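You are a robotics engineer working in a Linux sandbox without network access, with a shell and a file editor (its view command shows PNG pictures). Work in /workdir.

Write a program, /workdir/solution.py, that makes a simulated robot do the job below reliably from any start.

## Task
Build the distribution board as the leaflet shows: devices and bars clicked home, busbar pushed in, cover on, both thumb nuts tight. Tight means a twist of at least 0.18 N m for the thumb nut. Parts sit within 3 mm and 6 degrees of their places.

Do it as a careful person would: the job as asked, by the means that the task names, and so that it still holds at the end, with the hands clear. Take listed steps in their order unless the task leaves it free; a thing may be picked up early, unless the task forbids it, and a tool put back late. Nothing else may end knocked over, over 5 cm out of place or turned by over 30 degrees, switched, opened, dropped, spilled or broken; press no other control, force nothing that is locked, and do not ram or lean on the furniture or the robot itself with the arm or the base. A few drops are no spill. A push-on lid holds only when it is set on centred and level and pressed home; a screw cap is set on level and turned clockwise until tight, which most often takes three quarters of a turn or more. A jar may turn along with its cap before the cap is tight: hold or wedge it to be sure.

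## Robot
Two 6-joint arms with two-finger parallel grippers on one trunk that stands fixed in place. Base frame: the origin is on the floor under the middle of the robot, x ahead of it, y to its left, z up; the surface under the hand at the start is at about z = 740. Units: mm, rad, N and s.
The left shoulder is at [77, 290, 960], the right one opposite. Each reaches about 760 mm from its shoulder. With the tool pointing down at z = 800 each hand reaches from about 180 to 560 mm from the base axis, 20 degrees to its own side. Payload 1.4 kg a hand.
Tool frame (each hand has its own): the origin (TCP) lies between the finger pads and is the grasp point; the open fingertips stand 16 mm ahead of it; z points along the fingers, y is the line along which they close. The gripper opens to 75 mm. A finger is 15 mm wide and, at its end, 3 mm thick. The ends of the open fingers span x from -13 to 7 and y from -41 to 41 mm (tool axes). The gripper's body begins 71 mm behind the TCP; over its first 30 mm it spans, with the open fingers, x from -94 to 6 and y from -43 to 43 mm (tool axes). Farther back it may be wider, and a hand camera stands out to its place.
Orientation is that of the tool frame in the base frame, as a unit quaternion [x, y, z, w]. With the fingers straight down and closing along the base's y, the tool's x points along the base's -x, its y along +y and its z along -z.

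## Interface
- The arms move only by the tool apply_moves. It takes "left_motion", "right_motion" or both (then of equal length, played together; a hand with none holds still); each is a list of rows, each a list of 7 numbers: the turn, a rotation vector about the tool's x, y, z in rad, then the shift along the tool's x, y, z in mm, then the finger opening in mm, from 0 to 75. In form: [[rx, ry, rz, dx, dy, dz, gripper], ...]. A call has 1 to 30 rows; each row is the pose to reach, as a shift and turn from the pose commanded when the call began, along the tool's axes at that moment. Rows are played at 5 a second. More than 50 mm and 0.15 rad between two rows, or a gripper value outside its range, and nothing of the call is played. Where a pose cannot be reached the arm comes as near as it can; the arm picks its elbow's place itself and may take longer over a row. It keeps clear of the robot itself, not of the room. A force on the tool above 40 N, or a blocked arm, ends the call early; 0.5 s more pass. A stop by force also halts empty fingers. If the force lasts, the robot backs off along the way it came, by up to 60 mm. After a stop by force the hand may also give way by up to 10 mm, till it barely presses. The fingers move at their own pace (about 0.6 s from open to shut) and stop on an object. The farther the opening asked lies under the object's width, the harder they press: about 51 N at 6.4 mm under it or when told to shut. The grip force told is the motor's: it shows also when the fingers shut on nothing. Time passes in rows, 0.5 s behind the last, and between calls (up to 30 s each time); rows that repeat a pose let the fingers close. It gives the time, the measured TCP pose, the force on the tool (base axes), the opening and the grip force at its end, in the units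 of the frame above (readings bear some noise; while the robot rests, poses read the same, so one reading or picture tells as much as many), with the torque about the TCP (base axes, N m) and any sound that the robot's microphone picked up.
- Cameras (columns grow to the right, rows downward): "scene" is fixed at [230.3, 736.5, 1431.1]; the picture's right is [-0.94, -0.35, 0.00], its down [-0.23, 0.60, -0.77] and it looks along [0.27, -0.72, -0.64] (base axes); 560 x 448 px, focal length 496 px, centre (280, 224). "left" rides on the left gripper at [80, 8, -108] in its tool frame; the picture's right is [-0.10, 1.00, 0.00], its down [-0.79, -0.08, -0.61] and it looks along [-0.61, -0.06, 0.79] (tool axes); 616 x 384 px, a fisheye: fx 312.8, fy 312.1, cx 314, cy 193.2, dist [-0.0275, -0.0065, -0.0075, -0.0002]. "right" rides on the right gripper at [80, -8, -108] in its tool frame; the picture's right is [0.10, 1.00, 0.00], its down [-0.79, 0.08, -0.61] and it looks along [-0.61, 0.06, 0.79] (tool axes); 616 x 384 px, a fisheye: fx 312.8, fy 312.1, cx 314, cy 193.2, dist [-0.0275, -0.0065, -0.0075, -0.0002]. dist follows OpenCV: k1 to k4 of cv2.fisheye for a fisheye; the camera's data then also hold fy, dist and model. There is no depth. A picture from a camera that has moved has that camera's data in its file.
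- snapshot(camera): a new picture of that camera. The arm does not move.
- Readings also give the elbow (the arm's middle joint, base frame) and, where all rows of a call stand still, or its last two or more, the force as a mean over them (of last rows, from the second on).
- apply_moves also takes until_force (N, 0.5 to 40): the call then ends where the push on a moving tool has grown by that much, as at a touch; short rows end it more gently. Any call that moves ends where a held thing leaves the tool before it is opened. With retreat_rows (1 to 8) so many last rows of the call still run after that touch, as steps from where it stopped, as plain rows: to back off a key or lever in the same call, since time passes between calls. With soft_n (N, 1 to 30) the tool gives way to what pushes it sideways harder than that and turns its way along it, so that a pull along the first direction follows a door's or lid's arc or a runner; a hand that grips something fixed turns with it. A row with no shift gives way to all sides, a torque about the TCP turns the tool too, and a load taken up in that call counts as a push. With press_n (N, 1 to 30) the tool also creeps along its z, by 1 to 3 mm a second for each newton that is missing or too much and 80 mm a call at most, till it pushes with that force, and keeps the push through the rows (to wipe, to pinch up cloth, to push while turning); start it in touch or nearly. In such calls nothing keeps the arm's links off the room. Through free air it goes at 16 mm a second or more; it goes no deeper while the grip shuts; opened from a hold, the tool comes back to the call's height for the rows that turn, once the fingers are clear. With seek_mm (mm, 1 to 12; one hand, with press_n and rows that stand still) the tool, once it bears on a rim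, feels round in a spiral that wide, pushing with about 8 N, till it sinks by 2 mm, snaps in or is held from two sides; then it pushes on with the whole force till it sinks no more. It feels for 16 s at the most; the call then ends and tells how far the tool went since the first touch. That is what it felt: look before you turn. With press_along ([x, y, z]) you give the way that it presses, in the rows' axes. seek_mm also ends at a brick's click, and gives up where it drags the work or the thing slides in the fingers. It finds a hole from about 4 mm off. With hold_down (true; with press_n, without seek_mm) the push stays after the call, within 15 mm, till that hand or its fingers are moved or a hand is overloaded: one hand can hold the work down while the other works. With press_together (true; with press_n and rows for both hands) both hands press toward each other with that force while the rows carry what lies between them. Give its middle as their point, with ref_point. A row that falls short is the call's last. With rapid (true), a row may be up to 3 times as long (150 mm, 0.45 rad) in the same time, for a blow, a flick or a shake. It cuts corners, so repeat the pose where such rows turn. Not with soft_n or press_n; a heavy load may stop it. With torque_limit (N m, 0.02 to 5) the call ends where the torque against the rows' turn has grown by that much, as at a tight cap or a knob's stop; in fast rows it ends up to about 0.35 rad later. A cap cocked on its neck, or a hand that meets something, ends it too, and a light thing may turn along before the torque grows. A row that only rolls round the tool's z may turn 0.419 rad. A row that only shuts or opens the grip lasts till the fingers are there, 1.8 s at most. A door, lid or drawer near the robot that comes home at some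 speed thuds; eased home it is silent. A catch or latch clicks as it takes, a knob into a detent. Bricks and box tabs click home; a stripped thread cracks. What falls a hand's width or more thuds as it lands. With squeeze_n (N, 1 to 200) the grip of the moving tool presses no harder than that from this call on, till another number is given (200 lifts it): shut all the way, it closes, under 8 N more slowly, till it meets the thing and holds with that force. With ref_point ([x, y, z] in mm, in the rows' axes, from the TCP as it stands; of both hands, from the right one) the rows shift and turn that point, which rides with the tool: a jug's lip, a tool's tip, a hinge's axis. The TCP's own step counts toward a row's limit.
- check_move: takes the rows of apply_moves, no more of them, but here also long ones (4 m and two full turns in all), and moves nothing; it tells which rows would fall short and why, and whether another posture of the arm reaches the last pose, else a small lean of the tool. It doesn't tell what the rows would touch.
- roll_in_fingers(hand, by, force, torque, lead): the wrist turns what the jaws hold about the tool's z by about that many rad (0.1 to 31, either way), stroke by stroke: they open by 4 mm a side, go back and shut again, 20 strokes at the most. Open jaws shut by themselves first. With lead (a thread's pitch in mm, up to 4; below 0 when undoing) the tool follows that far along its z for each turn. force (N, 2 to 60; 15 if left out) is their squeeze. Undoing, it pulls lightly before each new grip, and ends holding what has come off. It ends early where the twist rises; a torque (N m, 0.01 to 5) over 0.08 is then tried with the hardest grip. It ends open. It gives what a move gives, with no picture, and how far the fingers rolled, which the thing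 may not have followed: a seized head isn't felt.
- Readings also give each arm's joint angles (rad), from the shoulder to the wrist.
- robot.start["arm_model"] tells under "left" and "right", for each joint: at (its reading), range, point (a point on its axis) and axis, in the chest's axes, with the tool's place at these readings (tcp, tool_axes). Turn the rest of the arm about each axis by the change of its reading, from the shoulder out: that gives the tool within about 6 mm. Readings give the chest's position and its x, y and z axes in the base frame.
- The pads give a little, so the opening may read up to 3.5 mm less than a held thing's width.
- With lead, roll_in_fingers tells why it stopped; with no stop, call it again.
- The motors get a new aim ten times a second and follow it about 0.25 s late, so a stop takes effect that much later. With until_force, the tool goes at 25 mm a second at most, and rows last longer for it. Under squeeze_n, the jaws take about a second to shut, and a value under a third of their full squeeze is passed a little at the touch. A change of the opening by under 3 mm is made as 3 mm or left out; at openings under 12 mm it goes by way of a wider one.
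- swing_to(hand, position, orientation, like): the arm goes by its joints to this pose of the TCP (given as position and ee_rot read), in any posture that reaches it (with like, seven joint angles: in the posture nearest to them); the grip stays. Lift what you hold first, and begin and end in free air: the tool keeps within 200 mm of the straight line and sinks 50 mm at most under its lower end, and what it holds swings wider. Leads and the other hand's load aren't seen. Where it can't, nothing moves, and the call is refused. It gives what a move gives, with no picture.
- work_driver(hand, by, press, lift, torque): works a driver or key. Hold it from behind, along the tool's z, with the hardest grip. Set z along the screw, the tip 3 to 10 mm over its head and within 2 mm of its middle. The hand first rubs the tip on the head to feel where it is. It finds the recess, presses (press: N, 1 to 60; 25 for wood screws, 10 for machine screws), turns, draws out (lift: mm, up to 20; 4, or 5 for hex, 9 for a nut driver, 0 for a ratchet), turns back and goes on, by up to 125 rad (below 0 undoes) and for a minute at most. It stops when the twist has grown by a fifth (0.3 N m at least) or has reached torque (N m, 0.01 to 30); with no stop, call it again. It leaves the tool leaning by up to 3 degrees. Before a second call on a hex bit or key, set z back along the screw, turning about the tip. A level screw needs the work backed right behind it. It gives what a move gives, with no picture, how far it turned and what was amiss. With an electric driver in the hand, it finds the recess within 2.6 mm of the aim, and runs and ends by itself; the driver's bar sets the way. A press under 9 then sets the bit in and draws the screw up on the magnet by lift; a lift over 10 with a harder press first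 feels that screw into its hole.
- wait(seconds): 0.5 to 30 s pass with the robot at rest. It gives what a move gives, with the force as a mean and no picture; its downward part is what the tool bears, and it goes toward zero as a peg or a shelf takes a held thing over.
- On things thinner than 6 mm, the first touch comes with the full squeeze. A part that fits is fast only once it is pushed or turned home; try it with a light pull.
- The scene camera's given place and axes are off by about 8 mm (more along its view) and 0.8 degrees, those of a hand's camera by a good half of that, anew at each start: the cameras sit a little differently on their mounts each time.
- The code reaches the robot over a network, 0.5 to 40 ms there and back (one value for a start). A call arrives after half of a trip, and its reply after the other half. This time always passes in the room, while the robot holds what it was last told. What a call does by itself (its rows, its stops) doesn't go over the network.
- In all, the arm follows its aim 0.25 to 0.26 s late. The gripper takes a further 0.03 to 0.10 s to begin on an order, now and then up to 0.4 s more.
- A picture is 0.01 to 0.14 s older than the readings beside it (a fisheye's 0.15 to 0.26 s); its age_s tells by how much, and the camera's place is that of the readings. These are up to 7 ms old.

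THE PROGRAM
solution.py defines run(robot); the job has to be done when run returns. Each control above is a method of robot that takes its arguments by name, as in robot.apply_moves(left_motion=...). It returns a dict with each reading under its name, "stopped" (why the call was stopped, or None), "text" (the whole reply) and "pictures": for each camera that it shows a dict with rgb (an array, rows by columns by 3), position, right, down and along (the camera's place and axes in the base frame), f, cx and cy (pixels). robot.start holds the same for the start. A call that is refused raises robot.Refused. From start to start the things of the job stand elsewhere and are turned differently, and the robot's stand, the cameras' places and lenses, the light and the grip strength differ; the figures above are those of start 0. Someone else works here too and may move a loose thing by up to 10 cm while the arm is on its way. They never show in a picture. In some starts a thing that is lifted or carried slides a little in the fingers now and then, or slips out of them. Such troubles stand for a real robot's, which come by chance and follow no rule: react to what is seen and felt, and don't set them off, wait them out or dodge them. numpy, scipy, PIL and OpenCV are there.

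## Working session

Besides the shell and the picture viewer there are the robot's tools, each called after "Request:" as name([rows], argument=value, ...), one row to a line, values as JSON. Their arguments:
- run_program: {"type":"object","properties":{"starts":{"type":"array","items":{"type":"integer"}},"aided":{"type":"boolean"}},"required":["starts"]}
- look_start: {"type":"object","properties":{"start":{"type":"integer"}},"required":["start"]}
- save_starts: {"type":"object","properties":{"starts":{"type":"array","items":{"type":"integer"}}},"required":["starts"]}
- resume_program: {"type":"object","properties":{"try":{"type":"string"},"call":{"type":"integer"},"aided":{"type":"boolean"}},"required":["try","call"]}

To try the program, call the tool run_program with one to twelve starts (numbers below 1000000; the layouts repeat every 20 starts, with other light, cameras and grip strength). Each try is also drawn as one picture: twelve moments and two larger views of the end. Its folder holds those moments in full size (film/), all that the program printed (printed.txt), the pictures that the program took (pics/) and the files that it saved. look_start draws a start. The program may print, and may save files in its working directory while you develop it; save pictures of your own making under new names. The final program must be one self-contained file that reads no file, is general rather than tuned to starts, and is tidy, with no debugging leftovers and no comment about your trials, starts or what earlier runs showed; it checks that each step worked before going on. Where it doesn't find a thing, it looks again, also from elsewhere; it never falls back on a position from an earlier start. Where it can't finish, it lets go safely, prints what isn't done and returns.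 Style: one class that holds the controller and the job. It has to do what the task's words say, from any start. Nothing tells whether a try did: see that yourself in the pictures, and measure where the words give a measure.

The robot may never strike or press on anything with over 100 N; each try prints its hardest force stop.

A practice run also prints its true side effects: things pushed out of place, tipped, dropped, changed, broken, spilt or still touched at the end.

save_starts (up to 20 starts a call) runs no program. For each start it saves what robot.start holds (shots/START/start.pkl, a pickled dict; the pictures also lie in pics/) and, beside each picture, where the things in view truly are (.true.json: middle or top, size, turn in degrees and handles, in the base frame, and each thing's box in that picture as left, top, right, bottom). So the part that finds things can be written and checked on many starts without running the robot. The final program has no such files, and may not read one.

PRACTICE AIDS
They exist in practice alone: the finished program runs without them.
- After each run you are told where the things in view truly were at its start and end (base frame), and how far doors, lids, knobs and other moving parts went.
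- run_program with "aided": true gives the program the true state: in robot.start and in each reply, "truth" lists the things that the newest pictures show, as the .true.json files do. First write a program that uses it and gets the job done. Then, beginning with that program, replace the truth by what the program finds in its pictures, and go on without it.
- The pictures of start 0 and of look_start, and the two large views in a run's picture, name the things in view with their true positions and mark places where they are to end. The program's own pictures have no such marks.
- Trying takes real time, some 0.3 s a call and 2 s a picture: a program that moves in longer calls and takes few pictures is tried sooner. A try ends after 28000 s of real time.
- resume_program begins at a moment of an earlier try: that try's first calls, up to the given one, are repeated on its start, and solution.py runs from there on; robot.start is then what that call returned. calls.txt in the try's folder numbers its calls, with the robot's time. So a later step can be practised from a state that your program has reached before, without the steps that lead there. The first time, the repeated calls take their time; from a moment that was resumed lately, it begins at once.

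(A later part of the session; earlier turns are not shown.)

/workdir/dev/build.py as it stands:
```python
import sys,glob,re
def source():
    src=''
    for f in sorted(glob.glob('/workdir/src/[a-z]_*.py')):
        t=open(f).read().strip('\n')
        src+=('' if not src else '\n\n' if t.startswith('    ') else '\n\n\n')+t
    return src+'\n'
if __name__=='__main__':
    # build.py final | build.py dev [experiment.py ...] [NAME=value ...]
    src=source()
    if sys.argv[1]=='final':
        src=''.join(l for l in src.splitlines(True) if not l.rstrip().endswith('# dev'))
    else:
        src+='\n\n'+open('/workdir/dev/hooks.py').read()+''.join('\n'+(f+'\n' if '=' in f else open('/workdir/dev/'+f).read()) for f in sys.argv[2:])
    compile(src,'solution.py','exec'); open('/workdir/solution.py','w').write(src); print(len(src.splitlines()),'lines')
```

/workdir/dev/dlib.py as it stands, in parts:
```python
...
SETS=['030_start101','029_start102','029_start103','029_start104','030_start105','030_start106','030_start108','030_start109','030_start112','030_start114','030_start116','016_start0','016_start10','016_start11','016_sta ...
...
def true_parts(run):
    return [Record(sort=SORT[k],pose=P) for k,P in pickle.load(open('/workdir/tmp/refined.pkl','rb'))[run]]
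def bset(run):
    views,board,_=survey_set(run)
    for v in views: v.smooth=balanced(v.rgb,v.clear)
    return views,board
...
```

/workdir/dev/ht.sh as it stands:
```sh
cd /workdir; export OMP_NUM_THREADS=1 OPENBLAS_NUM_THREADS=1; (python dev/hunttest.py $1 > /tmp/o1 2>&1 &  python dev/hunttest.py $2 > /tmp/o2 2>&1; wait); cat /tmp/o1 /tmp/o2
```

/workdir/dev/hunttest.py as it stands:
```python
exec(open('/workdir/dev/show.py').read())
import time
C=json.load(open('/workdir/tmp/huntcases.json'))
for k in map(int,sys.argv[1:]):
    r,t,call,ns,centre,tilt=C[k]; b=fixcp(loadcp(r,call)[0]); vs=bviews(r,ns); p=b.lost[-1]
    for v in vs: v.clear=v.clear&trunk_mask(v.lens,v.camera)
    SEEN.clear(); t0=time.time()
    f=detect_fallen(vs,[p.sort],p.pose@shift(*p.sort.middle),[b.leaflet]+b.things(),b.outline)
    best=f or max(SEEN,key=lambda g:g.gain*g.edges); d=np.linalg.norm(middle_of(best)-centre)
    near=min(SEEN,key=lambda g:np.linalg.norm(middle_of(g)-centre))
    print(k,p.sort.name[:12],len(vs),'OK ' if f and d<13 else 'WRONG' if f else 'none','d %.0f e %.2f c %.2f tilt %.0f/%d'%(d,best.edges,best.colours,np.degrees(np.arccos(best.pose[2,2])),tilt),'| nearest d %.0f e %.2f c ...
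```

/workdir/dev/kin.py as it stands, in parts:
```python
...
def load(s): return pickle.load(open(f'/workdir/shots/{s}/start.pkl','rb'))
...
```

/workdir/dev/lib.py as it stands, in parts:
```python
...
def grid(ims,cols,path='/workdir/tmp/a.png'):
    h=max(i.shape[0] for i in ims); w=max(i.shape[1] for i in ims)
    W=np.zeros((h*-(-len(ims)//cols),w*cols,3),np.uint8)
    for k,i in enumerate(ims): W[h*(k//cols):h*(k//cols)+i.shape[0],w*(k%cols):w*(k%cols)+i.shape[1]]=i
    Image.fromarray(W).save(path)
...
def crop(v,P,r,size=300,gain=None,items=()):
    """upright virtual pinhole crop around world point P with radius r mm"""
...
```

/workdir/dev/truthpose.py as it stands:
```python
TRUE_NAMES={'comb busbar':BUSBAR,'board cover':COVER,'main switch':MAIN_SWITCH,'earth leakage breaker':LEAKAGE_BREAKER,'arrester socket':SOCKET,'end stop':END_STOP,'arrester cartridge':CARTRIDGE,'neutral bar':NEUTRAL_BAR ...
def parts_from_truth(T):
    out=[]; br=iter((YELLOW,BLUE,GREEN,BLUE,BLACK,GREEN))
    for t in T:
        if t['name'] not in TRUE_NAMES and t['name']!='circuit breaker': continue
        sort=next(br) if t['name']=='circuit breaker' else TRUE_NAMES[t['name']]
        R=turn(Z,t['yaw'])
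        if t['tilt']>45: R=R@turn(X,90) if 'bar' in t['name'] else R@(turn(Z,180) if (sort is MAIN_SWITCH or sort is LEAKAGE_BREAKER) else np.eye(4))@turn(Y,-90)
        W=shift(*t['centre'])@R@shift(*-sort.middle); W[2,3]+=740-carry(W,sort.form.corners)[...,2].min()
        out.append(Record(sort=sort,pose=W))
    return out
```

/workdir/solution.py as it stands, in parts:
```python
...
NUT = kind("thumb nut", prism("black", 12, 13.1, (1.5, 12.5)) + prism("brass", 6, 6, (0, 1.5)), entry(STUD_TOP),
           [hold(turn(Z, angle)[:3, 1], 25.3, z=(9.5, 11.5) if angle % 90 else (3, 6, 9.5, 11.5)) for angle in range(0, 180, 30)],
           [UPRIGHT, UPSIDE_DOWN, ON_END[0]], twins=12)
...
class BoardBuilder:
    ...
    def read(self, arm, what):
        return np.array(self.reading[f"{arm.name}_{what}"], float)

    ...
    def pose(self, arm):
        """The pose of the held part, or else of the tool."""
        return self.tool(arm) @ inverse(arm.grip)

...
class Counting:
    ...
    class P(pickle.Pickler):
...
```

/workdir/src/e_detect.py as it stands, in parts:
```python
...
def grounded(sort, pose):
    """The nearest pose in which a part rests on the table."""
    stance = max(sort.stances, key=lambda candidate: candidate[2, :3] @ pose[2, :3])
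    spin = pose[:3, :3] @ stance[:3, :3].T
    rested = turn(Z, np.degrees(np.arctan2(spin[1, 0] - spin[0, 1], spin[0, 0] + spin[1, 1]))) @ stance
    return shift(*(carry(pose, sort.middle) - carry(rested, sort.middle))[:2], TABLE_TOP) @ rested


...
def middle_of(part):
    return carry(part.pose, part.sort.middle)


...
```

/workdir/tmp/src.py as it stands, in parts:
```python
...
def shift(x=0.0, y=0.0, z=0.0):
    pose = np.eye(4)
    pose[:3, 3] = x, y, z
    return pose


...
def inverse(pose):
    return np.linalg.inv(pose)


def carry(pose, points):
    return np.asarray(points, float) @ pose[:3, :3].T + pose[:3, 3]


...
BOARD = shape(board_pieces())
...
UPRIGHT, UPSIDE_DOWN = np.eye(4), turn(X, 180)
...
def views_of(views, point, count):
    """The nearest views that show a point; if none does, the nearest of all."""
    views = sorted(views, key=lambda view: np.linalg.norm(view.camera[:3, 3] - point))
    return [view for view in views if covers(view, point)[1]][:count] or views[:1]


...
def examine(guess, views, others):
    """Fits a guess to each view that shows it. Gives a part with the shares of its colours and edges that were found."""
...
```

```bash
cd /workdir && cat src/b_models.py src/e_detect.py
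```

```text
# ---------------------------------------------------------------- the board and its parts
# Board frame: x along the rail to the right, y away from the robot, z up from the plate. Parts have the same axes.

COLOURS = {
    "table": (185, 135, 90), "plate": (170, 173, 172), "steel": (190, 190, 190), "slate": (75, 75, 76),
    "grey": (135, 135, 136), "black": (48, 47, 46), "white": (225, 220, 208), "red": (190, 42, 38),
    "blue": (48, 85, 175), "green": (45, 135, 60), "yellow": (215, 175, 40), "orange": (235, 120, 35),
    "brown": (120, 68, 42), "brass": (195, 150, 60), "copper": (190, 105, 55),
}
PAINTS = list(COLOURS)
TABLE_TOP = 740.0
PLATE = 8.0


def rim(paint, x, y, z, wall):
    """Four walls around an opening, from their outer ranges."""
    return (box(paint, x, (y[0], y[0] + wall), z) + box(paint, x, (y[1] - wall, y[1]), z)
            + box(paint, (x[0], x[0] + wall), y, z) + box(paint, (x[1] - wall, x[1]), y, z))


def board_pieces():
    pieces = box("plate", 150, 85, (-PLATE, 0)) + box("steel", (-104.5, 118), 17.3, (0, 7))
    pieces += box("slate", (-114, -104.5), 25.5, (0, 35))
    for x in range(-90, 100, 25):
        pieces += box("slate", (x - 7, x + 7), 3, (6.9, 7.1))
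    for x in (-29, 55):
        pieces += box("slate", (x - 6, x + 6), (-78, -40), (0, 20))
    for side in (-1, 1):
        pieces += rim("black", sorted((24 * side, 86.5 * side)), (53.8, 74.2), (0, 3.5), 2.8)
        pieces += prism("steel", 6, 7.5, (0, 49), shift(133 * side) @ turn(Z, 30))
        pieces += box("steel", 2.4, 2.4, (49, 65), shift(133 * side))
    return pieces


BOARD = shape(board_pieces())
TABLE = shape(box("table", (100, 1000), 900, (TABLE_TOP - 50, TABLE_TOP)), spacing=500)
CLUTTER = shape(box("table", (100, 1000), 900, (0, TABLE_TOP + 80)), spacing=500)  # where parts not yet found may be
HEAP = shape(box("table", 130, 60, (0, 125)), spacing=500)  # where a part that fell on the board may be
LEAFLET_STAND = shape(box("white", (0, 150), 212, (0, 330), turn(Y, 25.7)), spacing=500)
TRUNK = shape(box("grey", (-200, 172), 440, (0, 862)) + box("grey", (-4, 124), (236, 364), (0, 1030))
              + box("grey", (-4, 124), (-364, -236), (0, 1030)), spacing=500)
SHELF = shape(box("grey", (-200, 166), 440, (840, 862)), spacing=500)  # the top of the trunk, which can hide the table


def rail_body(paint, half_width, half_length=38, height=46):
    """A housing with the notch that takes the rail."""
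    return (box(paint, half_width, half_length, (5, height)) + box(paint, half_width, (-half_length, -18), (0, 5))
            + box(paint, half_width, (18, half_length), (0, 5)))


def device_pieces(half_width, nose, lever):
    half_lever = half_width - 3.4
    return (rail_body("white", half_width) + box(nose, half_width - 0.3, 22.3, (46, 68))
            + box("black", half_lever - 0.6, (-15, 1), (67.9, 68.2)) + box(lever, half_lever, (-15.6, -9.3), (68, 75))
            + box("white", half_width - 1.2, (10.5, 19.8), (67.9, 68.2)))


def hold(axis, width, x=(0,), y=(0,), z=(0,)):
    """A way to take a part: the line along which the fingers close, the width there, and places for the pads."""
    return axis, width, list(itertools.product(x, y, z))


def entry(depth, button=None, way=-Z, aside=(0, 0, 0), snug=(0, 0, 0), lead=8):
    """How a part goes into its seat: the way, how far before the seat it engages, the side that is free, the side
    where it abuts, and how much earlier it has to be in line. A part that has to click has a spot for a fingertip."""
    return Record(depth=depth, button=button, way=way, aside=np.array(aside, float), snug=snug, lead=depth + lead)


def rail_entry(button):
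    return entry(5, button, aside=(1, 0.25, 0), snug=-X, lead=18)


def kind(name, pieces, fitting, holds, stances, twins=1, mark=None):
    """A sort of part. Stances are the ways it can rest on the table, and twins is its symmetry about z."""
    form = shape(pieces)
    return Record(name=name, grips=None, form=form, entry=fitting, holds=holds, mark=mark, middle=(form.low + form.high) / 2,
                  stances=[shift(z=-carry(stance, form.corners)[..., 2].min()) @ stance for stance in stances],
                  twins=[turn(Z, 360 * k / twins) for k in range(twins)])


def distinct(sorts):
    return list({sort.name: sort for sort in sorts}.values())


def housing_holds(half_width):
    return [hold(X, 2 * half_width, y=(-24, 0, 24), z=(34,)), hold(Z, 46, np.array([-4, 0, 4]) * (half_width // 8), (-33, 33), (23,))]


def device(name, half_width, nose, lever, extra=()):
    holds = [hold(Y, 44.6, x=np.arange(-6.0, 6.1, 3) * (half_width // 8), z=(59.5, 62)), hold(X, 2 * half_width, z=(56,))]
    return kind(name, device_pieces(half_width, nose, lever) + list(extra), rail_entry((-3 * (half_width > 9), 10, 68)),
                holds + housing_holds(half_width), [UPRIGHT, *ON_SIDE, *ON_END], mark=CLIP)


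def breaker(colour):
    return device(colour + " breaker", 8.8, colour, "grey" if colour == "black" else "black")


def terminal_bar(name, colour):
    return kind(name, box(colour, 28, 7, (0, 15.5)) + box("brass", 25, 3.4, (15.5, 21.5)), entry(3.5, (0, 0, 22.5)),
                [hold(X, 56, y=(-5, -2.5, 0, 2.5, 5), z=(8, 12, 16)), hold(Z, 21.5, (-12, 0, 12), (-5, -3, 3, 5), (10.7,)),
                 hold(Y, 14, z=(11, 15))], [UPRIGHT, turn(X, 90)], twins=2)


UPRIGHT, UPSIDE_DOWN = np.eye(4), turn(X, 180)
ON_SIDE, ON_END = [turn(Y, -90), turn(Y, 90)], [turn(X, 90), turn(X, -90)]
# Small yellow or green marks tell which way round a part lies: their poses, and the turns that keep the part's outline.
CLIP = Record(pose=shift(0, -39.6, 1.5) @ turn(X, 90), flips=[UPRIGHT, turn(Z, 180)])
STRIPE = Record(pose=shift(60, -50, 2.5), flips=CLIP.flips)
WINDOW = Record(pose=shift(z=32) @ turn(Z, 90), flips=[shift(z=16) @ turn(X, 90 * k) @ shift(z=-16) for k in range(4)])

MAIN_SWITCH = device("main switch", 17.7, "red", "red")
LEAKAGE_BREAKER = device("earth leakage breaker", 17.7, "white", "blue", box("orange", (5, 14), (3, 9), (68, 70.3)))
YELLOW, BLUE, GREEN, BLACK = (breaker(colour) for colour in ("yellow", "blue", "green", "black"))
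NEUTRAL_BAR, EARTH_BAR = terminal_bar("neutral bar", "blue"), terminal_bar("earth bar", "green")
SOCKET = kind("arrester socket", rail_body("white", 8.8)
              + [piece for side in (-1, 1) for piece in box("grey", 8.8, sorted((17.8 * side, 22 * side)), (46, 62))
                 + box("grey", sorted((7 * side, 8.8 * side)), 17.8, (46, 54.5))],
              rail_entry((0, 0, 46)), [hold(Y, 44, x=(-6, -3, 0, 3, 6), z=(57, 59))] + housing_holds(8.8),
              [UPRIGHT, *ON_SIDE, *ON_END, UPSIDE_DOWN], mark=CLIP)
END_STOP = kind("end stop", rail_body("brown", 4.9, 26, 34), rail_entry((0.5, 0, 34)),
                [hold(Y, 52, x=(-8, -5, -2, 0, 2, 5, 8), z=(17, 25)), hold(Z, 29, (5, 7), z=(19.5,)), hold(X, 9.8, z=(22,))],
                [UPRIGHT, ON_SIDE[0], UPSIDE_DOWN], twins=2)
CARTRIDGE = kind("arrester cartridge", box("orange", 6.3, 17, (0, 32)) + box("green", 3.5, 7, (31.9, 32.2)), entry(16, (0, 0, 32)),
                 [hold(Y, 34, x=(-6, -3, 0, 3, 6), z=(16, 26, 29)), hold(Z, 32, x=(-5, -3, 3, 5), z=(16,)), hold(X, 12.6, z=(20, 24))],
                 [UPRIGHT, ON_SIDE[0], *ON_END, UPSIDE_DOWN], twins=2, mark=WINDOW)
BUSBAR = kind("busbar", box("grey", 63, 5, (0, 14)) + box("grey", 8, (-24, -5), (0, 14))
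              + [piece for x in range(-54, 55, 18) for piece in box("copper", (x - 3, x + 3), (5, 16), (6, 8))],
              entry(11, way=Y, aside=Z), [hold(X, 16, y=(-16, -19), z=(9, 11, 13)), hold(Y, 29, y=(-9.5,), z=(17,))], [UPRIGHT])
COVER = kind("cover", [piece for side in (-1, 1) for piece in box("white", 147, sorted((23.5 * side, 58 * side)), (0, 2.5))
                       + box("white", sorted((105 * side, 147 * side)), 23.5, (0, 2.5))
                       + box("slate", 23, sorted((42.5 * side, 53.5 * side)), (2.5, 22.5))
                       + box("yellow", sorted((28 * side, 143 * side)), (-55, -45), (2.4, 2.6))],
             entry(31), [hold(Y, 11, y=(-48, 48), z=(14,)), hold(X, 46, y=(-48, 48), z=(14,))], [UPRIGHT], mark=STRIPE)
STUD_TOP = 13.5  # how far a stud stands out of the cover
NUT = kind("thumb nut", prism("black", 12, 13.1, (3, 12.5)) + prism("brass", 8, 7.5, (0, 3)), entry(STUD_TOP),
           [hold(turn(Z, angle)[:3, 1], 25.3, z=(9.5, 11.5) if angle % 90 else (3, 6, 9.5, 11.5)) for angle in range(0, 180, 30)],
           [UPRIGHT, UPSIDE_DOWN, ON_END[0]], twins=12)

# The leaflet's steps: each part with its seat on the board.
RAIL_LEVEL = 2.0
LEAFLET = [(NEUTRAL_BAR, shift(-55.2, 64)), (EARTH_BAR, shift(55.2, 64)),
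           (MAIN_SWITCH, shift(-86.5, 0, RAIL_LEVEL)), (LEAKAGE_BREAKER, shift(-50.5, 0, RAIL_LEVEL)),
           *((sort, shift(-23.5 + 18 * k, 0, RAIL_LEVEL)) for k, sort in enumerate((YELLOW, BLUE, GREEN, BLUE, BLACK, GREEN))),
           (SOCKET, shift(84.5, 0, RAIL_LEVEL)), (END_STOP, shift(98.5, 0, RAIL_LEVEL)),
           (CARTRIDGE, shift(84.5, 0, RAIL_LEVEL + 46)), (BUSBAR, shift(12.5, -43, 20)), (COVER, shift(z=49)),
           (NUT, shift(-133, 0, 51.5)), (NUT, shift(133, 0, 51.5))]
SORTS = distinct(sort for sort, _ in LEAFLET)
# ---------------------------------------------------------------- telling paints apart


def balanced(rgb, clear):
    """A smoothed picture whose exposure and colour cast give the table its usual colour."""
    smooth = cv2.GaussianBlur(rgb.astype(np.float32), (0, 0), 0.6)
    warmth = tones(smooth[clear])[:, 1:].sum(1)
    table = np.median(smooth[clear][warmth >= min(0.45, np.percentile(warmth, 98))], 0)
    return smooth * np.float32(COLOURS["table"] / (table + 1))


def paint_looks():
    """The tones of each paint in a dim corner, where only the table lights it, in mixed light and in full light,
    and matrices that scale a miss by their spread."""
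    colours = np.array(list(COLOURS.values()))
    expected = tones([colours * (0.41, 0.39, 0.37), colours * (0.57, 0.44, 0.34) + 2, colours * (0.71, 0.63, 0.55) + 4,
                      colours * (1.04, 0.98, 0.93) + 28])
    expected[:, 0] = PAINT_TONES[0]
    along = unit(expected * (0, 1, 1))
    spreads = (0.28, 0.08, 0.04) + np.linalg.norm(PAINT_TONES[:, 1:], axis=1)[:, None] * (0, 0.2, 0.05)
    spreads[0] = 0.3, 0.06, 0.025
    return expected, np.float32(np.stack([X + 0 * along, along, np.cross(X, along)], -2) / spreads[..., None])


LIT_TONES, TONE_SCALES = paint_looks()
TONE_PEAKS = np.abs(np.linalg.det(TONE_SCALES))
DIM, SHADE, MIXED, FULL = range(4)


def likelihood(tone, paint, *lights):
    """How likely tones are for paints, in the best of some lights."""
    misses = (np.einsum("...ij,...j->...i", TONE_SCALES[light, paint], tone - LIT_TONES[light, paint]) for light in lights)
    return TONE_PEAKS[FULL, paint] / (1 + np.min([dot(miss, miss) for miss in misses], 0) / 6) ** 4.5


# ---------------------------------------------------------------- searching the table
# All views are laid over each other on a grid; a top face shows in the same place only on the layer at its height.

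CELL, LAYER, FAR = 4.0, 7, 500.0
GRID = np.stack(np.meshgrid(np.arange(100, 900, CELL), np.arange(-760, 760, CELL), [TABLE_TOP], indexing="ij"), -1)[:, :, 0]


def covers(view, points):
    """Pixels of points in the base frame, and which of them the view shows near enough."""
    points = carry(inverse(view.camera), points)
    pixels = project(view.lens, points)
    return pixels, in_sight(view, pixels) & (np.linalg.norm(points, axis=-1) < FAR)


def paint_maps(views, layer):
    """For each paint, how clearly it shows at one height above each cell of the grid."""
    maps, count = np.zeros((len(PAINTS), *GRID.shape[:2]), np.float32), np.full(GRID.shape[:2], 0.5)
    for view in views:
        pixels, shown = covers(view, GRID + layer * LAYER * Z)
        if shown.any():
            tone = tones(sample(view.smooth, pixels[shown]))
            chances = np.array([likelihood(tone, paint, FULL) for paint in range(len(PAINTS))])
            maps[:, shown] += chances / (np.maximum(chances.max(0), likelihood(tone, PAINTS.index("white"), SHADE, MIXED)) + 2)
            count += shown
    maps /= count
    maps[1:] = np.sqrt(maps[1:]) - maps[0]
    maps[0] = np.minimum(2 * maps[0], 1)
    return maps


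def pattern(form, stance):
    """A shape from above: places, layers, paints and weights of spots on it and on the table around it.
    The first spot lies deepest inside its outline."""
    corners = carry(stance, form.corners)[..., :2].reshape(-1, 2)
    xs, ys = np.meshgrid(*(np.arange(low - 10, high + 10, 2.0) for low, high in zip(corners.min(0), corners.max(0))))
    spots = np.c_[xs.ravel(), ys.ravel(), np.zeros(xs.size)]
    directions = unit(spots - 9000 * Z)
    reach, paint, _ = cast(form, shift(z=-9000) @ stance, directions)
    inside, outside = (ndimage.distance_transform_edt(mask.reshape(xs.shape)).ravel() for mask in (reach < np.inf, reach == np.inf))
    on, around = (rows[(np.arange(count) * 0.618 % 1 * len(rows)).astype(int)]
                  for rows, count in ((np.flatnonzero(inside), 60), (np.flatnonzero((outside > 2) & (outside < 4.5)), 30)))
    on[0] = inside.argmax()
    layers = np.round((9000 + reach[on] * directions[on, 2]) / LAYER).astype(int)
    weights = np.bincount(paint[on])[paint[on]] ** -0.5
    return Record(spots=spots[np.r_[on, around]], layers=np.r_[layers, [0] * 30], paints=np.r_[paint[on], [0] * 30],
                  weights=np.r_[weights / weights.sum(), [1 / 60] * 30])


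def scan(maps, wanted, cells, yaws):
    """How well a pattern fits with its first spot on each of some cells, and the pose that fits best there."""
    turns = np.array([turn(Z, yaw) @ shift(*-wanted.spots[0]) for yaw in yaws])
    scores = []
    for pose in turns:
        steps = np.round(carry(pose, wanted.spots) / CELL).astype(int)
        offsets = np.c_[wanted.layers, wanted.paints, steps[:, :2]] @ maps.strides // maps.itemsize
        scores.append(maps.take(cells[:, None] + offsets, mode="wrap") @ wanted.weights)
    poses = turns[np.argmax(scores, 0)]
    poses[:, :3, 3] += GRID.reshape(-1, 3)[cells]
    return np.max(scores, 0), poses


def likely_parts(maps, sort, cells, count):
    """For each stance and each quarter of the turns, some separate places where a sort of part fits best."""
    for stance in sort.stances:
        wanted = pattern(sort.form, stance)
        covered = cells[maps[wanted.layers[0], 0].take(cells) < 0.8]
        for first in range(0, 360 // min(len(sort.twins), 4) if stance[2, 2] > 0.9 else 360, 90) if len(covered) else ():
            scores, poses = scan(maps, wanted, covered, range(first, first + 90, 10))
            middles = poses @ stance @ np.r_[sort.middle, 1]
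            for _ in range(count):
                best = scores.argmax()
                if scores[best] > 0.5:
                    yield Record(sort=sort, pose=poses[best] @ stance)
                scores[np.linalg.norm(middles - middles[best], axis=1) < 22] = 0


def table_outline(maps):
    """The corners of the smallest rectangle round the table top, as far as it was seen."""
    patches = ndimage.label(maps[0, 0] > 0.9)[0]
    points = GRID[patches == np.bincount(patches[patches > 0]).argmax()]
    yaw = min(np.arange(-8, 8, 0.5), key=lambda degrees: np.ptp(carry(turn(Z, -degrees), points), axis=0)[:2].prod())
    (near, right, _), (far, left, _) = np.percentile(carry(turn(Z, -yaw), points), (0, 100), 0)
    return carry(turn(Z, yaw), [(near, right, 0), (far, right, 0), (far, left, 0), (near, left, 0)])[:, :2]


def within(outline, points):
    """How far inside an outline some points lie."""
    inward = unit(np.roll(outline, -1, 0) - outline)[:, ::-1] * (-1, 1)
    return (np.asarray(points)[..., :2] @ inward.T - dot(outline, inward)).min(-1)


def find_leaflet(maps):
    """The pose of the leaflet, from the straight edge along which it stands on the table."""
    spots = np.array([(x, y, 0) for x in (0, -8) for y in np.arange(-200, 201, 10)]
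                     + [(x, y * side, 0) for y in (202, 220) for x in range(4, 44, 4) for side in (-1, 1)])
    inside = (spots[:, 0] >= 0) & (np.abs(spots[:, 1]) < 210)
    wanted = Record(spots=np.vstack([(-4, 0, 0), spots]), layers=[0] * (len(spots) + 1), paints=[0] * (len(spots) + 1),
                    weights=np.r_[0, np.where(inside, -1, 1)] / inside.sum())
    scores, poses = scan(maps, wanted, np.flatnonzero((GRID[..., 0] > 620) & (np.abs(GRID[..., 1]) < 350)), range(-25, 26))
    return poses[scores.argmax()]


# ---------------------------------------------------------------- weighing a guess

CREDIBLE = 0.45

def views_of(views, point, count):
    """The nearest views that show a point; if none does, the nearest of all."""
    views = sorted(views, key=lambda view: np.linalg.norm(view.camera[:3, 3] - point))
    return [view for view in views if covers(view, point)[1]][:count] or views[:1]


def colour_gain(view, form, pose, others, stride=1):
    """How much better a shape explains a view's colours than what lies behind it, and the area in which it shows.
    Each square millimetre adds about 1 to the gain where the paint is right, and -1 where the table shows."""
    into = inverse(view.camera)
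    corners = project(view.lens, carry(into @ pose, form.corners.reshape(-1, 3)))
    ranges = (np.arange(max(low, 0), min(high + 1, size), stride)
              for low, high, size in zip(corners.min(0).astype(int), corners.max(0), view.lens.size))
    pixels = np.stack(np.meshgrid(*ranges), -1).reshape(-1, 2).astype(int)
    pixels = pixels[in_sight(view, pixels)]
    directions = rays(view.lens, pixels)
    reach, paint, normal = cast(form, into @ pose, directions)
    hit = np.isfinite(reach)
    behind, backdrop, facing, _ = cast_scene([(other, into @ place) for other, place in others], directions[hit])
    tone, up = tones(view.smooth[pixels[hit, 1], pixels[hit, 0]]), view.camera[2, :3]
    area = (reach[hit] < behind + 2) * (stride * reach[hit] / view.lens.focal[0]) ** 2
    own, rival = (likelihood(tone, paints, MIXED, np.where(normals @ up > 0.7, FULL, SHADE))
                  for paints, normals in ((paint[hit], normal[hit]), (backdrop, facing)))
    return np.array([area @ np.log((own + 2) / (rival + 2)) / 4.5, area.sum()])


def grounded(sort, pose):
    """The nearest pose in which a part rests on the table."""
    stance = max(sort.stances, key=lambda candidate: candidate[2, :3] @ pose[2, :3])
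    spin = pose[:3, :3] @ stance[:3, :3].T
    rested = turn(Z, np.degrees(np.arctan2(spin[1, 0] - spin[0, 1], spin[0, 0] + spin[1, 1]))) @ stance
    return shift(*(carry(pose, sort.middle) - carry(rested, sort.middle))[:2], TABLE_TOP) @ rested


def resting(sort, pose):
    return np.less(apart(grounded(sort, pose), pose), (5, 8)).all()


def settled(sort, pose):
    return grounded(sort, pose) if resting(sort, pose) else pose


def middle_of(part):
    return carry(part.pose, part.sort.middle)


def leeway(sort, pose, millimetres, degrees):
    """The firmness of a loose part. One that rests on the table may be elsewhere on it, but stays level with it."""
    spreads = ((millimetres, millimetres, 1.5), (0.3, 0.3, degrees)) if resting(sort, pose) else (min(millimetres, 3), 3)
    return firmness(inverse(pose) @ shift(*carry(pose, sort.middle)), *spreads)


def glance(guess, views, others):
    """A quick measure of how well a guess explains the colours in some views."""
    gains = [colour_gain(view, guess.sort.form, guess.pose, others, 3) for view in views_of(views, middle_of(guess), 4)]
    guess.gain, area = np.mean(gains, 0)
    return guess.gain / (area + 1)


def examine(guess, views, others):
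    """Fits a guess to each view that shows it. Gives a part with the shares of its colours and edges that were found."""
    sort, views = guess.sort, views_of(views, middle_of(guess), 8)
    pose = settled(sort, guess.pose)
    fits = [fit_pose([view], sort.form, pose, (8, 5, 3, 2), others, leeway(sort, pose, 6, 6), pose) for view in views]
    gain, area = np.mean([colour_gain(view, sort.form, fit.pose, others) for view, fit in zip(views, fits)], 0)
    step = np.median([untwist(inverse(pose) @ fit.pose) for fit in fits], 0)
    pose = grounded(sort, pose @ twist(step)) if resting(sort, pose) else pose @ twist(step)
    return Record(sort=sort, pose=pose, gain=gain, colours=gain / (area + 1),
                  edges=np.average([fit.score for fit in fits], weights=[fit.count for fit in fits]),
                  sights=[(view, fit.pose) for view, fit in zip(views, fits)])


def credit(part):
    """About a half or more for a part that is there, and less than a third for one that is not."""
    return part.edges + 0.25 * min(part.colours, 0.4)


def mark_evidence(view, pose):
    """Above zero where a view shows yellow or green on a mark at a pose, and below where it should but does not."""
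    pixels, shown = covers(view, carry(pose, list(itertools.product(range(-4, 5, 2), (-1.5, 0, 1.5), (-1, 0, 1)))))
    tone = tones(sample(view.smooth, pixels))
    tint = np.sort(np.clip(np.minimum(tone[:, 2], 1) - tone[:, 1], 0, 0.6))[-10:].mean()
    return shown.all() * max(unit(view.camera[:3, 3] - pose[:3, 3]) @ pose[:3, 2], 0) * (tint - 0.15)


def identify(part, sorts, others):
    """Gives a part the sort and the way round, among those with its outline, that its views show best.
    Tells by how much that way round leads."""
    mark, options = part.sort.mark, []
    for sort in (sort for sort in sorts if np.allclose(sort.form.high, part.sort.form.high)):
        for flip in mark.flips if mark else [UPRIGHT]:
            evidence = sum(colour_gain(view, sort.form, pose @ flip, others)[0] / 400
                           + (mark_evidence(view, pose @ flip @ mark.pose) if mark else 0) for view, pose in part.sights)
            options.append((evidence, sort, flip))
    options.sort(key=lambda option: -option[0])
    evidence, part.sort, flip = options[0]
    part.pose, part.sights = settled(part.sort, part.pose @ flip), [(view, pose @ flip) for view, pose in part.sights]
    return evidence - options[1][0] if mark else np.inf


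def clash(form, pose, other, place):
    """Whether two shapes take up the same room."""
    if apart(pose, place)[0] > 500:
        return False
    return any(gaps(outer, carry(step, (inner.corners + inner.centre[:, None]).reshape(-1, 3) / 2)).min() < -1
               for inner, outer, step in ((form, other, inverse(place) @ pose), (other, form, inverse(pose) @ place)))


def detect(views, maps, outline, wanted, known):
    """Finds parts of the wanted sorts among known things: the largest first, each against the rivals for its place."""
    found, wanted = [], list(wanted)
    cells = np.flatnonzero((ndimage.minimum_filter(maps[0, 0], 3) < 0.8) & (within(outline, GRID) > 14))
    for count in (3, 6, 12):
        others = known + [(part.sort.form, part.pose) for part in found]
        free = cells[gaps(solids_of(others), GRID.reshape(-1, 3)[cells] + 6 * Z).min(1) > 5]
        guesses = [guess for sort in distinct(wanted) for guess in likely_parts(maps, sort, free, count)
                   if not any(clash(sort.form, guess.pose, *other) for other in others) and glance(guess, views, others) > 0.15]
        guesses.sort(key=lambda guess: -guess.gain)
        while guesses:
            first = guesses[0]
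            rivals = [guess for guess in guesses if guess is first or guess.gain > 0.5 * first.gain
                      and clash(guess.sort.form, guess.pose, first.sort.form, first.pose)][:8]
            best = max((examine(guess, views, others) for guess in rivals), key=lambda part: part.gain * part.edges)
            if best.edges > 0.2:
                identify(best, SORTS, others)
                best = examine(best, views, others)
            guesses = [guess for guess in guesses if not any(guess is rival for rival in rivals)]
            SEEN.append(Record(**{**vars(best), "sights": [0] * len(best.sights)}))  # dev
            if credit(best) > CREDIBLE and best.sort in wanted:
                found.append(best)
                others.append((best.sort.form, best.pose))
                wanted.remove(best.sort)
                guesses = [guess for guess in guesses if guess.sort in wanted
                           and not clash(guess.sort.form, guess.pose, *others[-1])]
    return found
SEEN = []  # dev


def heights(items, spots):
    """How high some shapes rise above spots on the table."""
    eye = spots.mean(0) + 3e4 * Z
    reach = cast_scene([(form, shift(*-eye) @ pose) for form, pose in items], unit(spots - eye))[0]
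    return np.maximum(np.linalg.norm(spots - eye, axis=1) - reach, 0)


def top_spot(form, pose):
    """A flat place on top of a shape, near its middle."""
    steps = np.array(list(itertools.product(range(-40, 41, 2), range(-40, 41, 2), [0])))
    spots = steps + (*carry(pose, (form.low + form.high) / 2)[:2], TABLE_TOP)
    rise = heights([(form, pose)], spots)
    rough = ndimage.morphological_gradient(rise.reshape(41, 41), 6).ravel()
    best = np.where(rise > 0, rough + np.linalg.norm(steps, axis=1) / 20, np.inf).argmin()
    return spots[best] + rise[best] * Z
```

```bash
cd /workdir && cat > /tmp/q.py <<'E'
exec(open('/workdir/dev/dlib.py').read())
for run in SETS:
    f=pickle.load(open('/workdir/tmp/found_%s.pkl'%run,'rb'))
    print(run,[ (P[:3,3].round().tolist(),round(P[2,2],1)) for n,P,_ in f if n=='thumb nut'],[round(p.pose[2,2],1) for p in true_parts(run) if p.sort is NUT])
E
python /tmp/q.py; python dev/build.py dev LIMIT=3000; wc -l solution.py; grep -n "drop" solution.py | head
```

```text
030_start101 [([400.0, -211.0, 740.0], np.float64(1.0)), ([322.0, -246.0, 740.0], np.float64(1.0))] [np.float64(1.0)]
029_start102 [([448.0, -223.0, 740.0], np.float64(1.0)), ([624.0, -195.0, 740.0], np.float64(1.0))] [np.float64(1.0)]
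029_start103 [([368.0, -381.0, 740.0], np.float64(1.0)), ([370.0, -223.0, 740.0], np.float64(1.0))] [np.float64(1.0)]
029_start104 [([639.0, -179.0, 740.0], np.float64(1.0)), ([575.0, -237.0, 752.0], np.float64(-1.0))] [np.float64(1.0)]
030_start105 [([517.0, -315.0, 740.0], np.float64(1.0)), ([624.0, -193.0, 740.0], np.float64(1.0))] [np.float64(1.0)]
030_start106 [([502.0, -269.0, 740.0], np.float64(1.0)), ([682.0, -297.0, 740.0], np.float64(1.0))] [np.float64(1.0)]
030_start108 [([378.0, -253.0, 740.0], np.float64(1.0)), ([227.0, -302.0, 740.0], np.float64(1.0))] [np.float64(1.0)]
030_start109 [([333.0, -60.0, 740.0], np.float64(1.0)), ([317.0, -130.0, 740.0], np.float64(1.0))] [np.float64(1.0)]
030_start112 [([584.0, -317.0, 740.0], np.float64(1.0)), ([478.0, -291.0, 740.0], np.float64(1.0))] [np.float64(1.0)]
030_start114 [([618.0, -85.0, 740.0], np.float64(1.0)), ([275.0, -95.0, 740.0], np.float64(1.0))] [np.float64(1.0)]
030_start116 [([488.0, -352.0, 740.0], np.float64(1.0)), ([334.0, -157.0, 740.0], np.float64(1.0))] [np.float64(1.0)]
016_start0 [([383.0, -253.0, 740.0], np.float64(1.0)), ([647.0, -296.0, 740.0], np.float64(1.0))] [np.float64(1.0)]
016_start10 [([356.0, -13.0, 740.0], np.float64(1.0)), ([653.0, -274.0, 740.0], np.float64(1.0))] [np.float64(1.0)]
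016_start11 [([431.0, -183.0, 740.0], np.float64(1.0)), ([348.0, -204.0, 740.0], np.float64(1.0))] [np.float64(1.0)]
016_start13 [([431.0, -242.0, 740.0], np.float64(1.0)), ([271.0, -156.0, 740.0], np.float64(1.0))] [np.float64(1.0)]
2344 lines
2344 solution.py
982:    behind, backdrop, facing, _ = cast_scene([(other, into @ place) for other, place in others], directions[hit])
986:                  for paints, normals in ((paint[hit], normal[hit]), (backdrop, facing)))
```

```bash
cd /workdir && cat > /tmp/q.py <<'E'
exec(open('/workdir/dev/dlib.py').read())
run='029_start104'
views,board=bset(run)
f=pickle.load(open('/workdir/tmp/found_%s.pkl'%run,'rb'))
ims=[]
for n,P,s in f:
    if n=='thumb nut':
        m=carry(P,NUT.middle)
        for v in views_of(views,m,6): ims.append(crop(v,m,30,200))
        for st in NUT.stances[:2]:
            g=Record(sort=NUT,pose=shift(m[0],m[1],740)@st); b=examine(g,views,[(BOARD,board)]); print(m,st[2,2],b.gain,b.colours,b.edges)
grid(ims,6)
E
python /tmp/q.py
```

```text
[ 638.68 -179.25  746.25] 1.0 446.56501355012375 0.8552721609300489 0.6516937064248659
[ 638.68 -179.25  746.25] -1.0 303.6050872966655 0.585436924580562 0.4838434238119836
[ 575.1  -236.62  746.25] 1.0 304.8940562311013 0.6895277302474665 0.5620877716446621
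[ 575.1  -236.62  746.25] -1.0 212.9760082204058 0.48213437429459743 0.3735201733286938
```

```bash
cd /workdir && python - <<'E'
import re
p='src/e_detect.py'; s=open(p).read()
s=s.replace('''            best = max((examine(guess, views, others) for guess in rivals), key=lambda part: part.gain * part.edges)
''','''            rivals += [righted(guess) for guess in rivals if guess.pose[2, 2] < -0.9]
            best = max((examine(guess, views, others) for guess in rivals), key=lambda part: part.gain * part.edges)
''')
s=s.replace('''def middle_of(part):
    return carry(part.pose, part.sort.middle)
''','''def middle_of(part):
    return carry(part.pose, part.sort.middle)


def righted(guess):
    """The guess that a part is not upside down after all."""
    middle = shift(*guess.sort.middle)
    return Record(sort=guess.sort, pose=grounded(guess.sort, guess.pose @ middle @ UPSIDE_DOWN @ inverse(middle)))
''')
s=s.replace('''CREDIBLE = 0.45

def''','''CREDIBLE = 0.45


def''')
open(p,'w').write(s)
E
export OMP_NUM_THREADS=1 OPENBLAS_NUM_THREADS=1; python dev/dettest.py 3 & sh dev/ht.sh "$(seq 0 2 28)" "$(seq 1 2 28)" | cut -c1-200; wait
```

```text
029_start104 17 19 37 s ['socket 0.28']
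0 busbar 2 OK  d 5 e 0.59 c 0.87 tilt 0/4  5 s
2 yellow break 15 OK  d 2 e 0.67 c 0.84 tilt 90/90  12 s
4 blue breaker 15 none d 16 e 0.27 c 0.28 tilt 179/127 | nearest d 16 e 0.27 c 0.28 12 s
6 busbar 3 OK  d 3 e 0.73 c 0.88 tilt 0/0  6 s
8 main switch 3 OK  d 7 e 0.70 c 0.94 tilt 90/90  5 s
10 earth leakag 1 OK  d 4 e 0.65 c 1.07 tilt 90/90  2 s
12 busbar 16 OK  d 3 e 0.68 c 0.93 tilt 0/2  6 s
14 main switch 18 OK  d 2 e 0.74 c 0.31 tilt 87/87  10 s
16 blue breaker 3 OK  d 3 e 0.59 c 0.75 tilt 0/0  3 s
18 black breake 2 OK  d 6 e 0.68 c 1.07 tilt 90/90  3 s
20 arrester car 5 OK  d 2 e 0.70 c 0.56 tilt 90/90  6 s
22 neutral bar 6 OK  d 4 e 0.67 c 0.48 tilt 89/90  6 s
24 main switch 6 OK  d 3 e 0.65 c 0.62 tilt 0/0  9 s
26 earth leakag 6 none d 6 e 0.71 c 1.17 tilt 90/90 | nearest d 6 e 0.13 c 0.41 5 s
28 green breake 6 OK  d 3 e 0.66 c 1.05 tilt 90/90  5 s
1 earth bar 2 OK  d 4 e 0.63 c 0.36 tilt 89/90  3 s
3 yellow break 2 OK  d 1 e 0.74 c 0.79 tilt 90/90  4 s
5 blue breaker 2 OK  d 3 e 0.74 c 0.56 tilt 90/90  3 s
7 earth bar 3 OK  d 2 e 0.70 c 0.25 tilt 60/60  6 s
9 earth leakag 2 OK  d 5 e 0.63 c 0.78 tilt 90/90  4 s
11 yellow break 10 none d 177 e 0.20 c -0.08 tilt 92/158 | nearest d 167 e 0.13 c -0.14 10 s
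13 earth bar 4 OK  d 3 e 0.66 c 0.48 tilt 90/90  6 s
15 yellow break 2 OK  d 7 e 0.53 c 0.71 tilt 0/0  3 s
17 blue breaker 3 OK  d 3 e 0.69 c 0.92 tilt 90/90  4 s
19 end stop 5 OK  d 2 e 0.54 c 0.69 tilt 89/90  5 s
21 busbar 5 OK  d 1 e 0.70 c 0.42 tilt 42/43  8 s
23 earth bar 2 OK  d 3 e 0.64 c 0.46 tilt 89/90  2 s
25 earth leakag 5 none d 14 e 0.20 c 0.55 tilt 90/90 | nearest d 13 e 0.13 c 0.64 6 s
27 blue breaker 6 OK  d 4 e 0.70 c 0.61 tilt 0/0  9 s
```

```bash
cd /workdir && cat src/f_hunt.py; cat dev/ev.sh dev/lg.sh dev/raw.sh dev/show.py
```

```text
# ---------------------------------------------------------------- finding a part that fell and may lie any way

DICE = np.random.default_rng(0)


def skin(form, count=120):
    """Spots spread evenly over the outside of a shape, about its middle, with their normals and paints."""
    areas = (form.half.prod(1)[:, None] / form.half).ravel()
    index, axis = np.divmod(DICE.choice(len(areas), 6 * count, p=areas / areas.sum()), 3)
    local = DICE.uniform(-1, 1, (len(index), 3))
    outward = np.sign(local) * np.eye(3)[axis]
    local = np.where(outward, outward, local) * form.half[index]
    points, normals = (np.einsum("nij,nj->ni", form.axes[index], vectors) for vectors in (local, outward))
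    points += form.centre[index]
    outside = np.flatnonzero(gaps(form, points + 0.05 * normals).min(1) > 0)[:count]
    return Record(points=np.float32(points[outside] - (form.low + form.high) / 2), normals=np.float32(normals[outside]),
                  paints=form.paint[index[outside]])


def surprises(view, known, outline):
    """At every other pixel: the range of the known things, how much better than they each paint explains the colour,
    and where the table should be bare. The leaflet and what lies beyond the table may look any way."""
    tone = tones(view.smooth[::2, ::2])
    directions = rays(view.lens, np.stack(np.indices(tone.shape[:2])[::-1], -1).reshape(-1, 2) * 2)
    scene = known + [(TABLE, np.eye(4))]
    reach, paint, _, owner = cast_scene([(form, inverse(view.camera) @ pose) for form, pose in scene], directions)
    modelled = (np.array([form is not LEAFLET_STAND for form, _ in scene] + [False])[owner] & view.clear[::2, ::2].ravel()
                & (within(outline, carry(view.camera, directions * np.minimum(reach, 2 * FAR)[:, None])) > 5))
    reach, paint, modelled = (values.reshape(tone.shape[:2]) for values in (reach, paint, modelled))
    chances = np.array([likelihood(tone, k, SHADE, MIXED, FULL) for k in range(len(PAINTS))])
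    expected = np.max([np.maximum(chance, likelihood(tone, k, DIM)) * ndimage.maximum_filter(paint == k, 3)
                       for k, chance in enumerate(chances)], 0)
    return Record(view=view, tone=tone, reach=reach, gains=np.float32(np.log((chances + 2) / (expected + 2)) * modelled),
                  bare=ndimage.minimum_filter(modelled & (paint == 0), 9))


def odd_spots(views, known, outline):
    """Places where the table should be bare, but where the views agree on sharp edges; the clearest first."""
    votes, count = np.zeros(GRID.shape[:2]), np.ones(GRID.shape[:2])
    for picture in (surprises(view, known, outline) for view in views):
        change = np.linalg.norm(ndimage.morphological_gradient(picture.tone, (3, 3, 1)), axis=-1)
        sharp = picture.bare & (change > 0.35 + np.median(change))
        pixels, shown = covers(picture.view, GRID + LAYER * Z)
        votes += shown * sample(np.float32(ndimage.maximum_filter(sharp, 5)), pixels / 2)
        count += shown * sample(np.float32(picture.bare), pixels / 2)
    oddness = ndimage.gaussian_filter(np.minimum(votes / count, 1), 2)
    while oddness.max() > 0.45:
        spot = GRID[least(-oddness)]
        yield spot
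        oddness[np.linalg.norm(GRID - spot, axis=-1) < 70] = 0


def hunt(pictures, sort, last, known):
    """Likely poses of a part that lies on or among known things, from a pose near which its middle may be."""
    spots, corner = skin(sort.form), np.array([*last[:2, 3] - 300, TABLE_TOP])
    floor = TABLE_TOP + heights(known, corner + 2 * np.indices((300, 300, 1)).reshape(3, -1).T).reshape(300, 300)

    def merits(poses):
        """Lets poses of the part's middle down till they touch, and tells how well they explain the views; flat is likelier."""
        turns = np.float32(poses[:, :3, :3].transpose(0, 2, 1))
        points, normals = spots.points @ turns + np.float32(poses[:, None, :3, 3]), spots.normals @ turns
        cells = np.clip((points - corner) // 2, 0, 299).astype(int)
        rise = (floor[cells[..., 0], cells[..., 1]] - points[..., 2]).max(1)
        poses[:, 2, 3] += rise
        points[..., 2] += rise[:, None]
        total = 0
        for picture in pictures:
            sight = points - np.float32(picture.view.camera[:3, 3])
            reach = np.linalg.norm(sight, axis=-1)
            pixels = np.round(project(picture.view.lens, sight @ np.float32(picture.view.camera[:3, :3])) / 2).astype(int)
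            row, column = (np.clip(pixels[..., 1 - k], 0, picture.reach.shape[k] - 1) for k in (0, 1))
            facing = np.maximum(-dot(normals, sight), 0) / reach * (reach < picture.reach[row, column] + 8)
            total += (facing * picture.gains[spots.paints, row, column]).mean(1)
        return total / len(pictures) + 0.2 * (poses[:, 2, :3] ** 6).max(1)

    def scattered(poses, count, millimetres, radians):
        poses = np.repeat(poses, count, 0)
        steps = DICE.normal(size=(len(poses), 5)) * (np.arange(len(poses)) % count > 0)[:, None]
        poses[:, :2, 3] += millimetres * steps[:, :2]
        poses[:, :3, :3] = Rotation.from_rotvec(radians * steps[:, 2:]).as_matrix() @ poses[:, :3, :3]
        return poses

    def best(poses, count):
        return poses[merits(poses).argsort()[::-1][:count]]

    poses = best(np.vstack([scattered(last[None], 4000, millimetres, 3) for millimetres in (30, 90)]), 100)
    for millimetres in (15, 8):
        poses = best(scattered(poses, 40, millimetres, 3), 100)
    poses = np.vstack([poses[:30], best(scattered(last[None], 2000, 20, 0.25), 6)])
    for scale in 0.78 ** np.arange(12):
        families = scattered(poses, 60, 7 * scale, 0.45 * scale)
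        poses = families[merits(families).reshape(-1, 60).argmax(1) + 60 * np.arange(len(poses))]
    poses, chosen = best(poses, len(poses)), []
    level = np.array([frame(stance[:3, :3], poses[0, :3, 3]) for stance in sort.stances])
    for pose in np.vstack([best(level, 3), poses]) @ shift(*-sort.middle):
        if not any(np.less(apart(pose @ twin, other), (8, 20)).all() for other in chosen for twin in sort.twins):
            chosen.append(pose)
    return chosen[:10]


def detect_fallen(views, sorts, last, known, outline):
    """A part of one of some sorts that lies, in any pose, near a pose where its middle may be, or None."""
    pictures = [surprises(view, known, outline) for view in views_of(views, last[:3, 3] * (1, 1, 0) + TABLE_TOP * Z, 6)]
    guesses = []
    for sort in distinct(sorts):
        for pose in hunt(pictures, sort, last, known):
            fit = fit_pose(views_of(views, carry(pose, sort.middle), 6), sort.form, pose, (8, 6, 4, 3, 3), known,
                           firmness(shift(*sort.middle), 5, 10))
            guesses.append(examine(Record(sort=sort, pose=fit.pose), views, known))
    SEEN.extend(guesses)  # dev
    solids = solids_of(known + [(TABLE, np.eye(4))])
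    found = max(guesses, key=lambda guess: guess.gain * guess.edges
                * (gaps(solids, carry(guess.pose, guess.sort.form.points[::3])).min() > -4))
    identify(found, SORTS, known)
    if found.sort is BUSBAR and found.pose[2, 2] < 0:  # it looks the same from above and below
        found.pose = found.pose @ shift(z=BUSBAR.form.high[2]) @ turn(Y, 180)
    found = examine(found, views, known)
    return found if credit(found) > CREDIBLE and found.sort in sorts else None
#!/bin/bash
# ev.sh run [from] [to] : events only
awk -v a=${2:-0} -v b=${3:-99999} '$1>=a && $1<=b' /workdir/runs/$1/log.txt | grep -E "PLAN|LOST|NONE|pop|EARLY|WONT|FOUND|ODD|HUNT|DRAG|DROP|GONE|BLOCKED|Error|force on|SHOVE|CHECK " | awk '!($2=="FOUND" && $1<150)' | sed -E 's/ real [0-9]+ cpu [0-9]+//; s/np.float64//g; s/(\.[0-9])[0-9]+/\1/g; s/\.0?([] ])/\1/g; s/ +/ /g; s/\[ /[/g; s/ \]/]/g; s/; the commanded.*//; s/earth leakage breaker/RCD/; s/ breaker//; s/arrester //; s/ skew 0//; s/ rows \[[^]]*\]//; s/ w [0-9.]+ g [0-9.]+//; s/\[\(.*\)\]//; s/right/R/; s/left/L/' | cut -c1-110
#!/bin/bash
# lg.sh run [from] [to] : compact log
awk -v a=${2:-0} -v b=${3:-99999} '$1>=a && $1<=b' /workdir/runs/$1/log.txt | grep -E "PLAN|refit| grip|SHORT|INSPECT|PRESS|LOST|NONE|ROUTE|ROLL|heard|stopped|EARLY|REFIND|WONT|gauge|FOUND|ODD|HUNT|DRAG|DROP|SEARCH|GONE|REPLAN|BLOCKED|NUT|Error" | sed -E 's/ real [0-9]+ cpu [0-9]+//; s/ +/ /g; s/\[ /[/g; s/ \]/]/g; s/; the commanded.*//; s/earth leakage breaker/RCD/; s/breaker/br/; s/\.00//g; s/ rows \[[^]]*\]//; s/ w [0-9.]+ g [0-9.]+//' | cut -c1-170
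#!/bin/bash
awk -v a=$2 -v b=$3 '$1>=a && $1<=b' /workdir/runs/$1/log.txt | sed -E 's/ +/ /g; s/\[ /[/g; s/ \]/]/g; s/; the commanded.*//; s/\.00//g; s/ rows//' | grep -v "${4:-XXX}" | cut -c1-150
exec(open('/workdir/dev/dlib.py').read())
A=np.array
def vrange(r,t0,t1):
    a,b=view_at(r,t0),view_at(r,t1)
    vs=[loadv(r,n) for n in range(a+1,b+1)]
    for v in vs: v.smooth=balanced(v.rgb,v.clear)
    return vs
def show(r,t0,t1,P,k=5,rad=70,size=250):
    P=A(P,float); vs=vrange(r,t0,t1)
    vs=sorted([v for v in vs if covers(v,P)[1]],key=lambda v:np.linalg.norm(v.camera[:3,3]-P))[:k]
    print(r,P,[(v.n,int(np.linalg.norm(v.camera[:3,3]-P))) for v in vs])
    for v in vs:
        T=[t for t in v.truth or [] if np.linalg.norm(np.array(t['centre'])-P)<60]
        if T: print([(t['name'],t['centre'],t['yaw'],t['tilt']) for t in T]); break
    return [crop(v,P,rad,size) for v in vs]+[np.zeros((size,size,3),np.uint8)]*(k-len(vs))
def known_of(v,without=None):
    return [(BOARD,v.board)]+[(SORT[k].form,v.board@s) for k,s in v.mounted]+[(SORT[k].form,p) for k,p in v.loose]
def cp_before(r,t):
    n=None
    for l in open(f'/workdir/runs/{r}/log.txt'):
        w=l.split()
        if float(w[0])>t: break
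        if w[1]=='CHECKPOINT' and w[2]=='step': n=int(w[3])
    b=loadcp(r,n)[0]; b.log=lambda *a:None
    return b
def fixcp(b):
    b.leaflet=(LEAFLET_STAND,b.leaflet[1]); b.log=lambda *a:None
    return b
def drop_events(r):
    """(time, checkpoint call, view numbers of the first circle) for each loss"""
    L=[l.split() for l in open(f'/workdir/runs/{r}/log.txt')]; out=[]
    for i,w in enumerate(L):
        if w[1]!='LOST': continue
        j=next((k for k in range(i,len(L)) if L[k][1:3]==['CHECKPOINT','step']),None)
        if j is None or L[j+1][1]!='SEARCH': continue
        ns=[]
        for k in range(j+2,len(L)):
            if not L[k][1].startswith('#') and L[k][1] not in('board','NO','SEARCH'): break
            if L[k][2]=='view': ns.append(int(L[k][3]))
        out.append((float(w[0]),int(L[j][3]),ns))
    return out
def bviews(r,ns):
    vs=[loadv(r,n) for n in ns]
    for v in vs: v.smooth=balanced(v.rgb,v.clear)
    return vs
```

```bash
cd /workdir && cat dev/hunttest.py; python - <<'E'
import json
c=json.load(open('/workdir/tmp/huntcases.json'))
for k in (4,11,25,26): print(k,str(c[k])[:300])
E
```

```text
exec(open('/workdir/dev/show.py').read())
import time
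C=json.load(open('/workdir/tmp/huntcases.json'))
for k in map(int,sys.argv[1:]):
    r,t,call,ns,centre,tilt=C[k]; b=fixcp(loadcp(r,call)[0]); vs=bviews(r,ns); p=b.lost[-1]
    for v in vs: v.clear=v.clear&trunk_mask(v.lens,v.camera)
    SEEN.clear(); t0=time.time()
    f=detect_fallen(vs,[p.sort],p.pose@shift(*p.sort.middle),[b.leaflet]+b.things(),b.outline)
    best=f or max(SEEN,key=lambda g:g.gain*g.edges); d=np.linalg.norm(middle_of(best)-centre)
    near=min(SEEN,key=lambda g:np.linalg.norm(middle_of(g)-centre))
    print(k,p.sort.name[:12],len(vs),'OK ' if f and d<13 else 'WRONG' if f else 'none','d %.0f e %.2f c %.2f tilt %.0f/%d'%(d,best.edges,best.colours,np.degrees(np.arccos(best.pose[2,2])),tilt),'| nearest d %.0f e %.2f c %.2f'%(np.linalg.norm(middle_of(near)-centre),near.edges,near.colours) if not (f and d<13) else '','%.0f s'%(time.time()-t0),flush=True)
4 ['033_start229', 1302.5, 991, [191, 192, 193, 194, 195, 196, 197, 198, 199, 200, 201, 202, 203, 204, 205], [651.0, 121.0, 776.0], 127]
11 ['033_start222', 830.8, 620, [102, 103, 104, 105, 106, 107, 108, 109, 110, 111], [547, 75, 783], 158]
25 ['033_start236', 822.1, 627, [111, 112, 113, 114, 115], [610.0, 253.0, 758.0], 90]
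26 ['033_start236', 894.9, 685, [120, 121, 122, 123, 124, 125], [252.0, 543.0, 758.0], 90]
```

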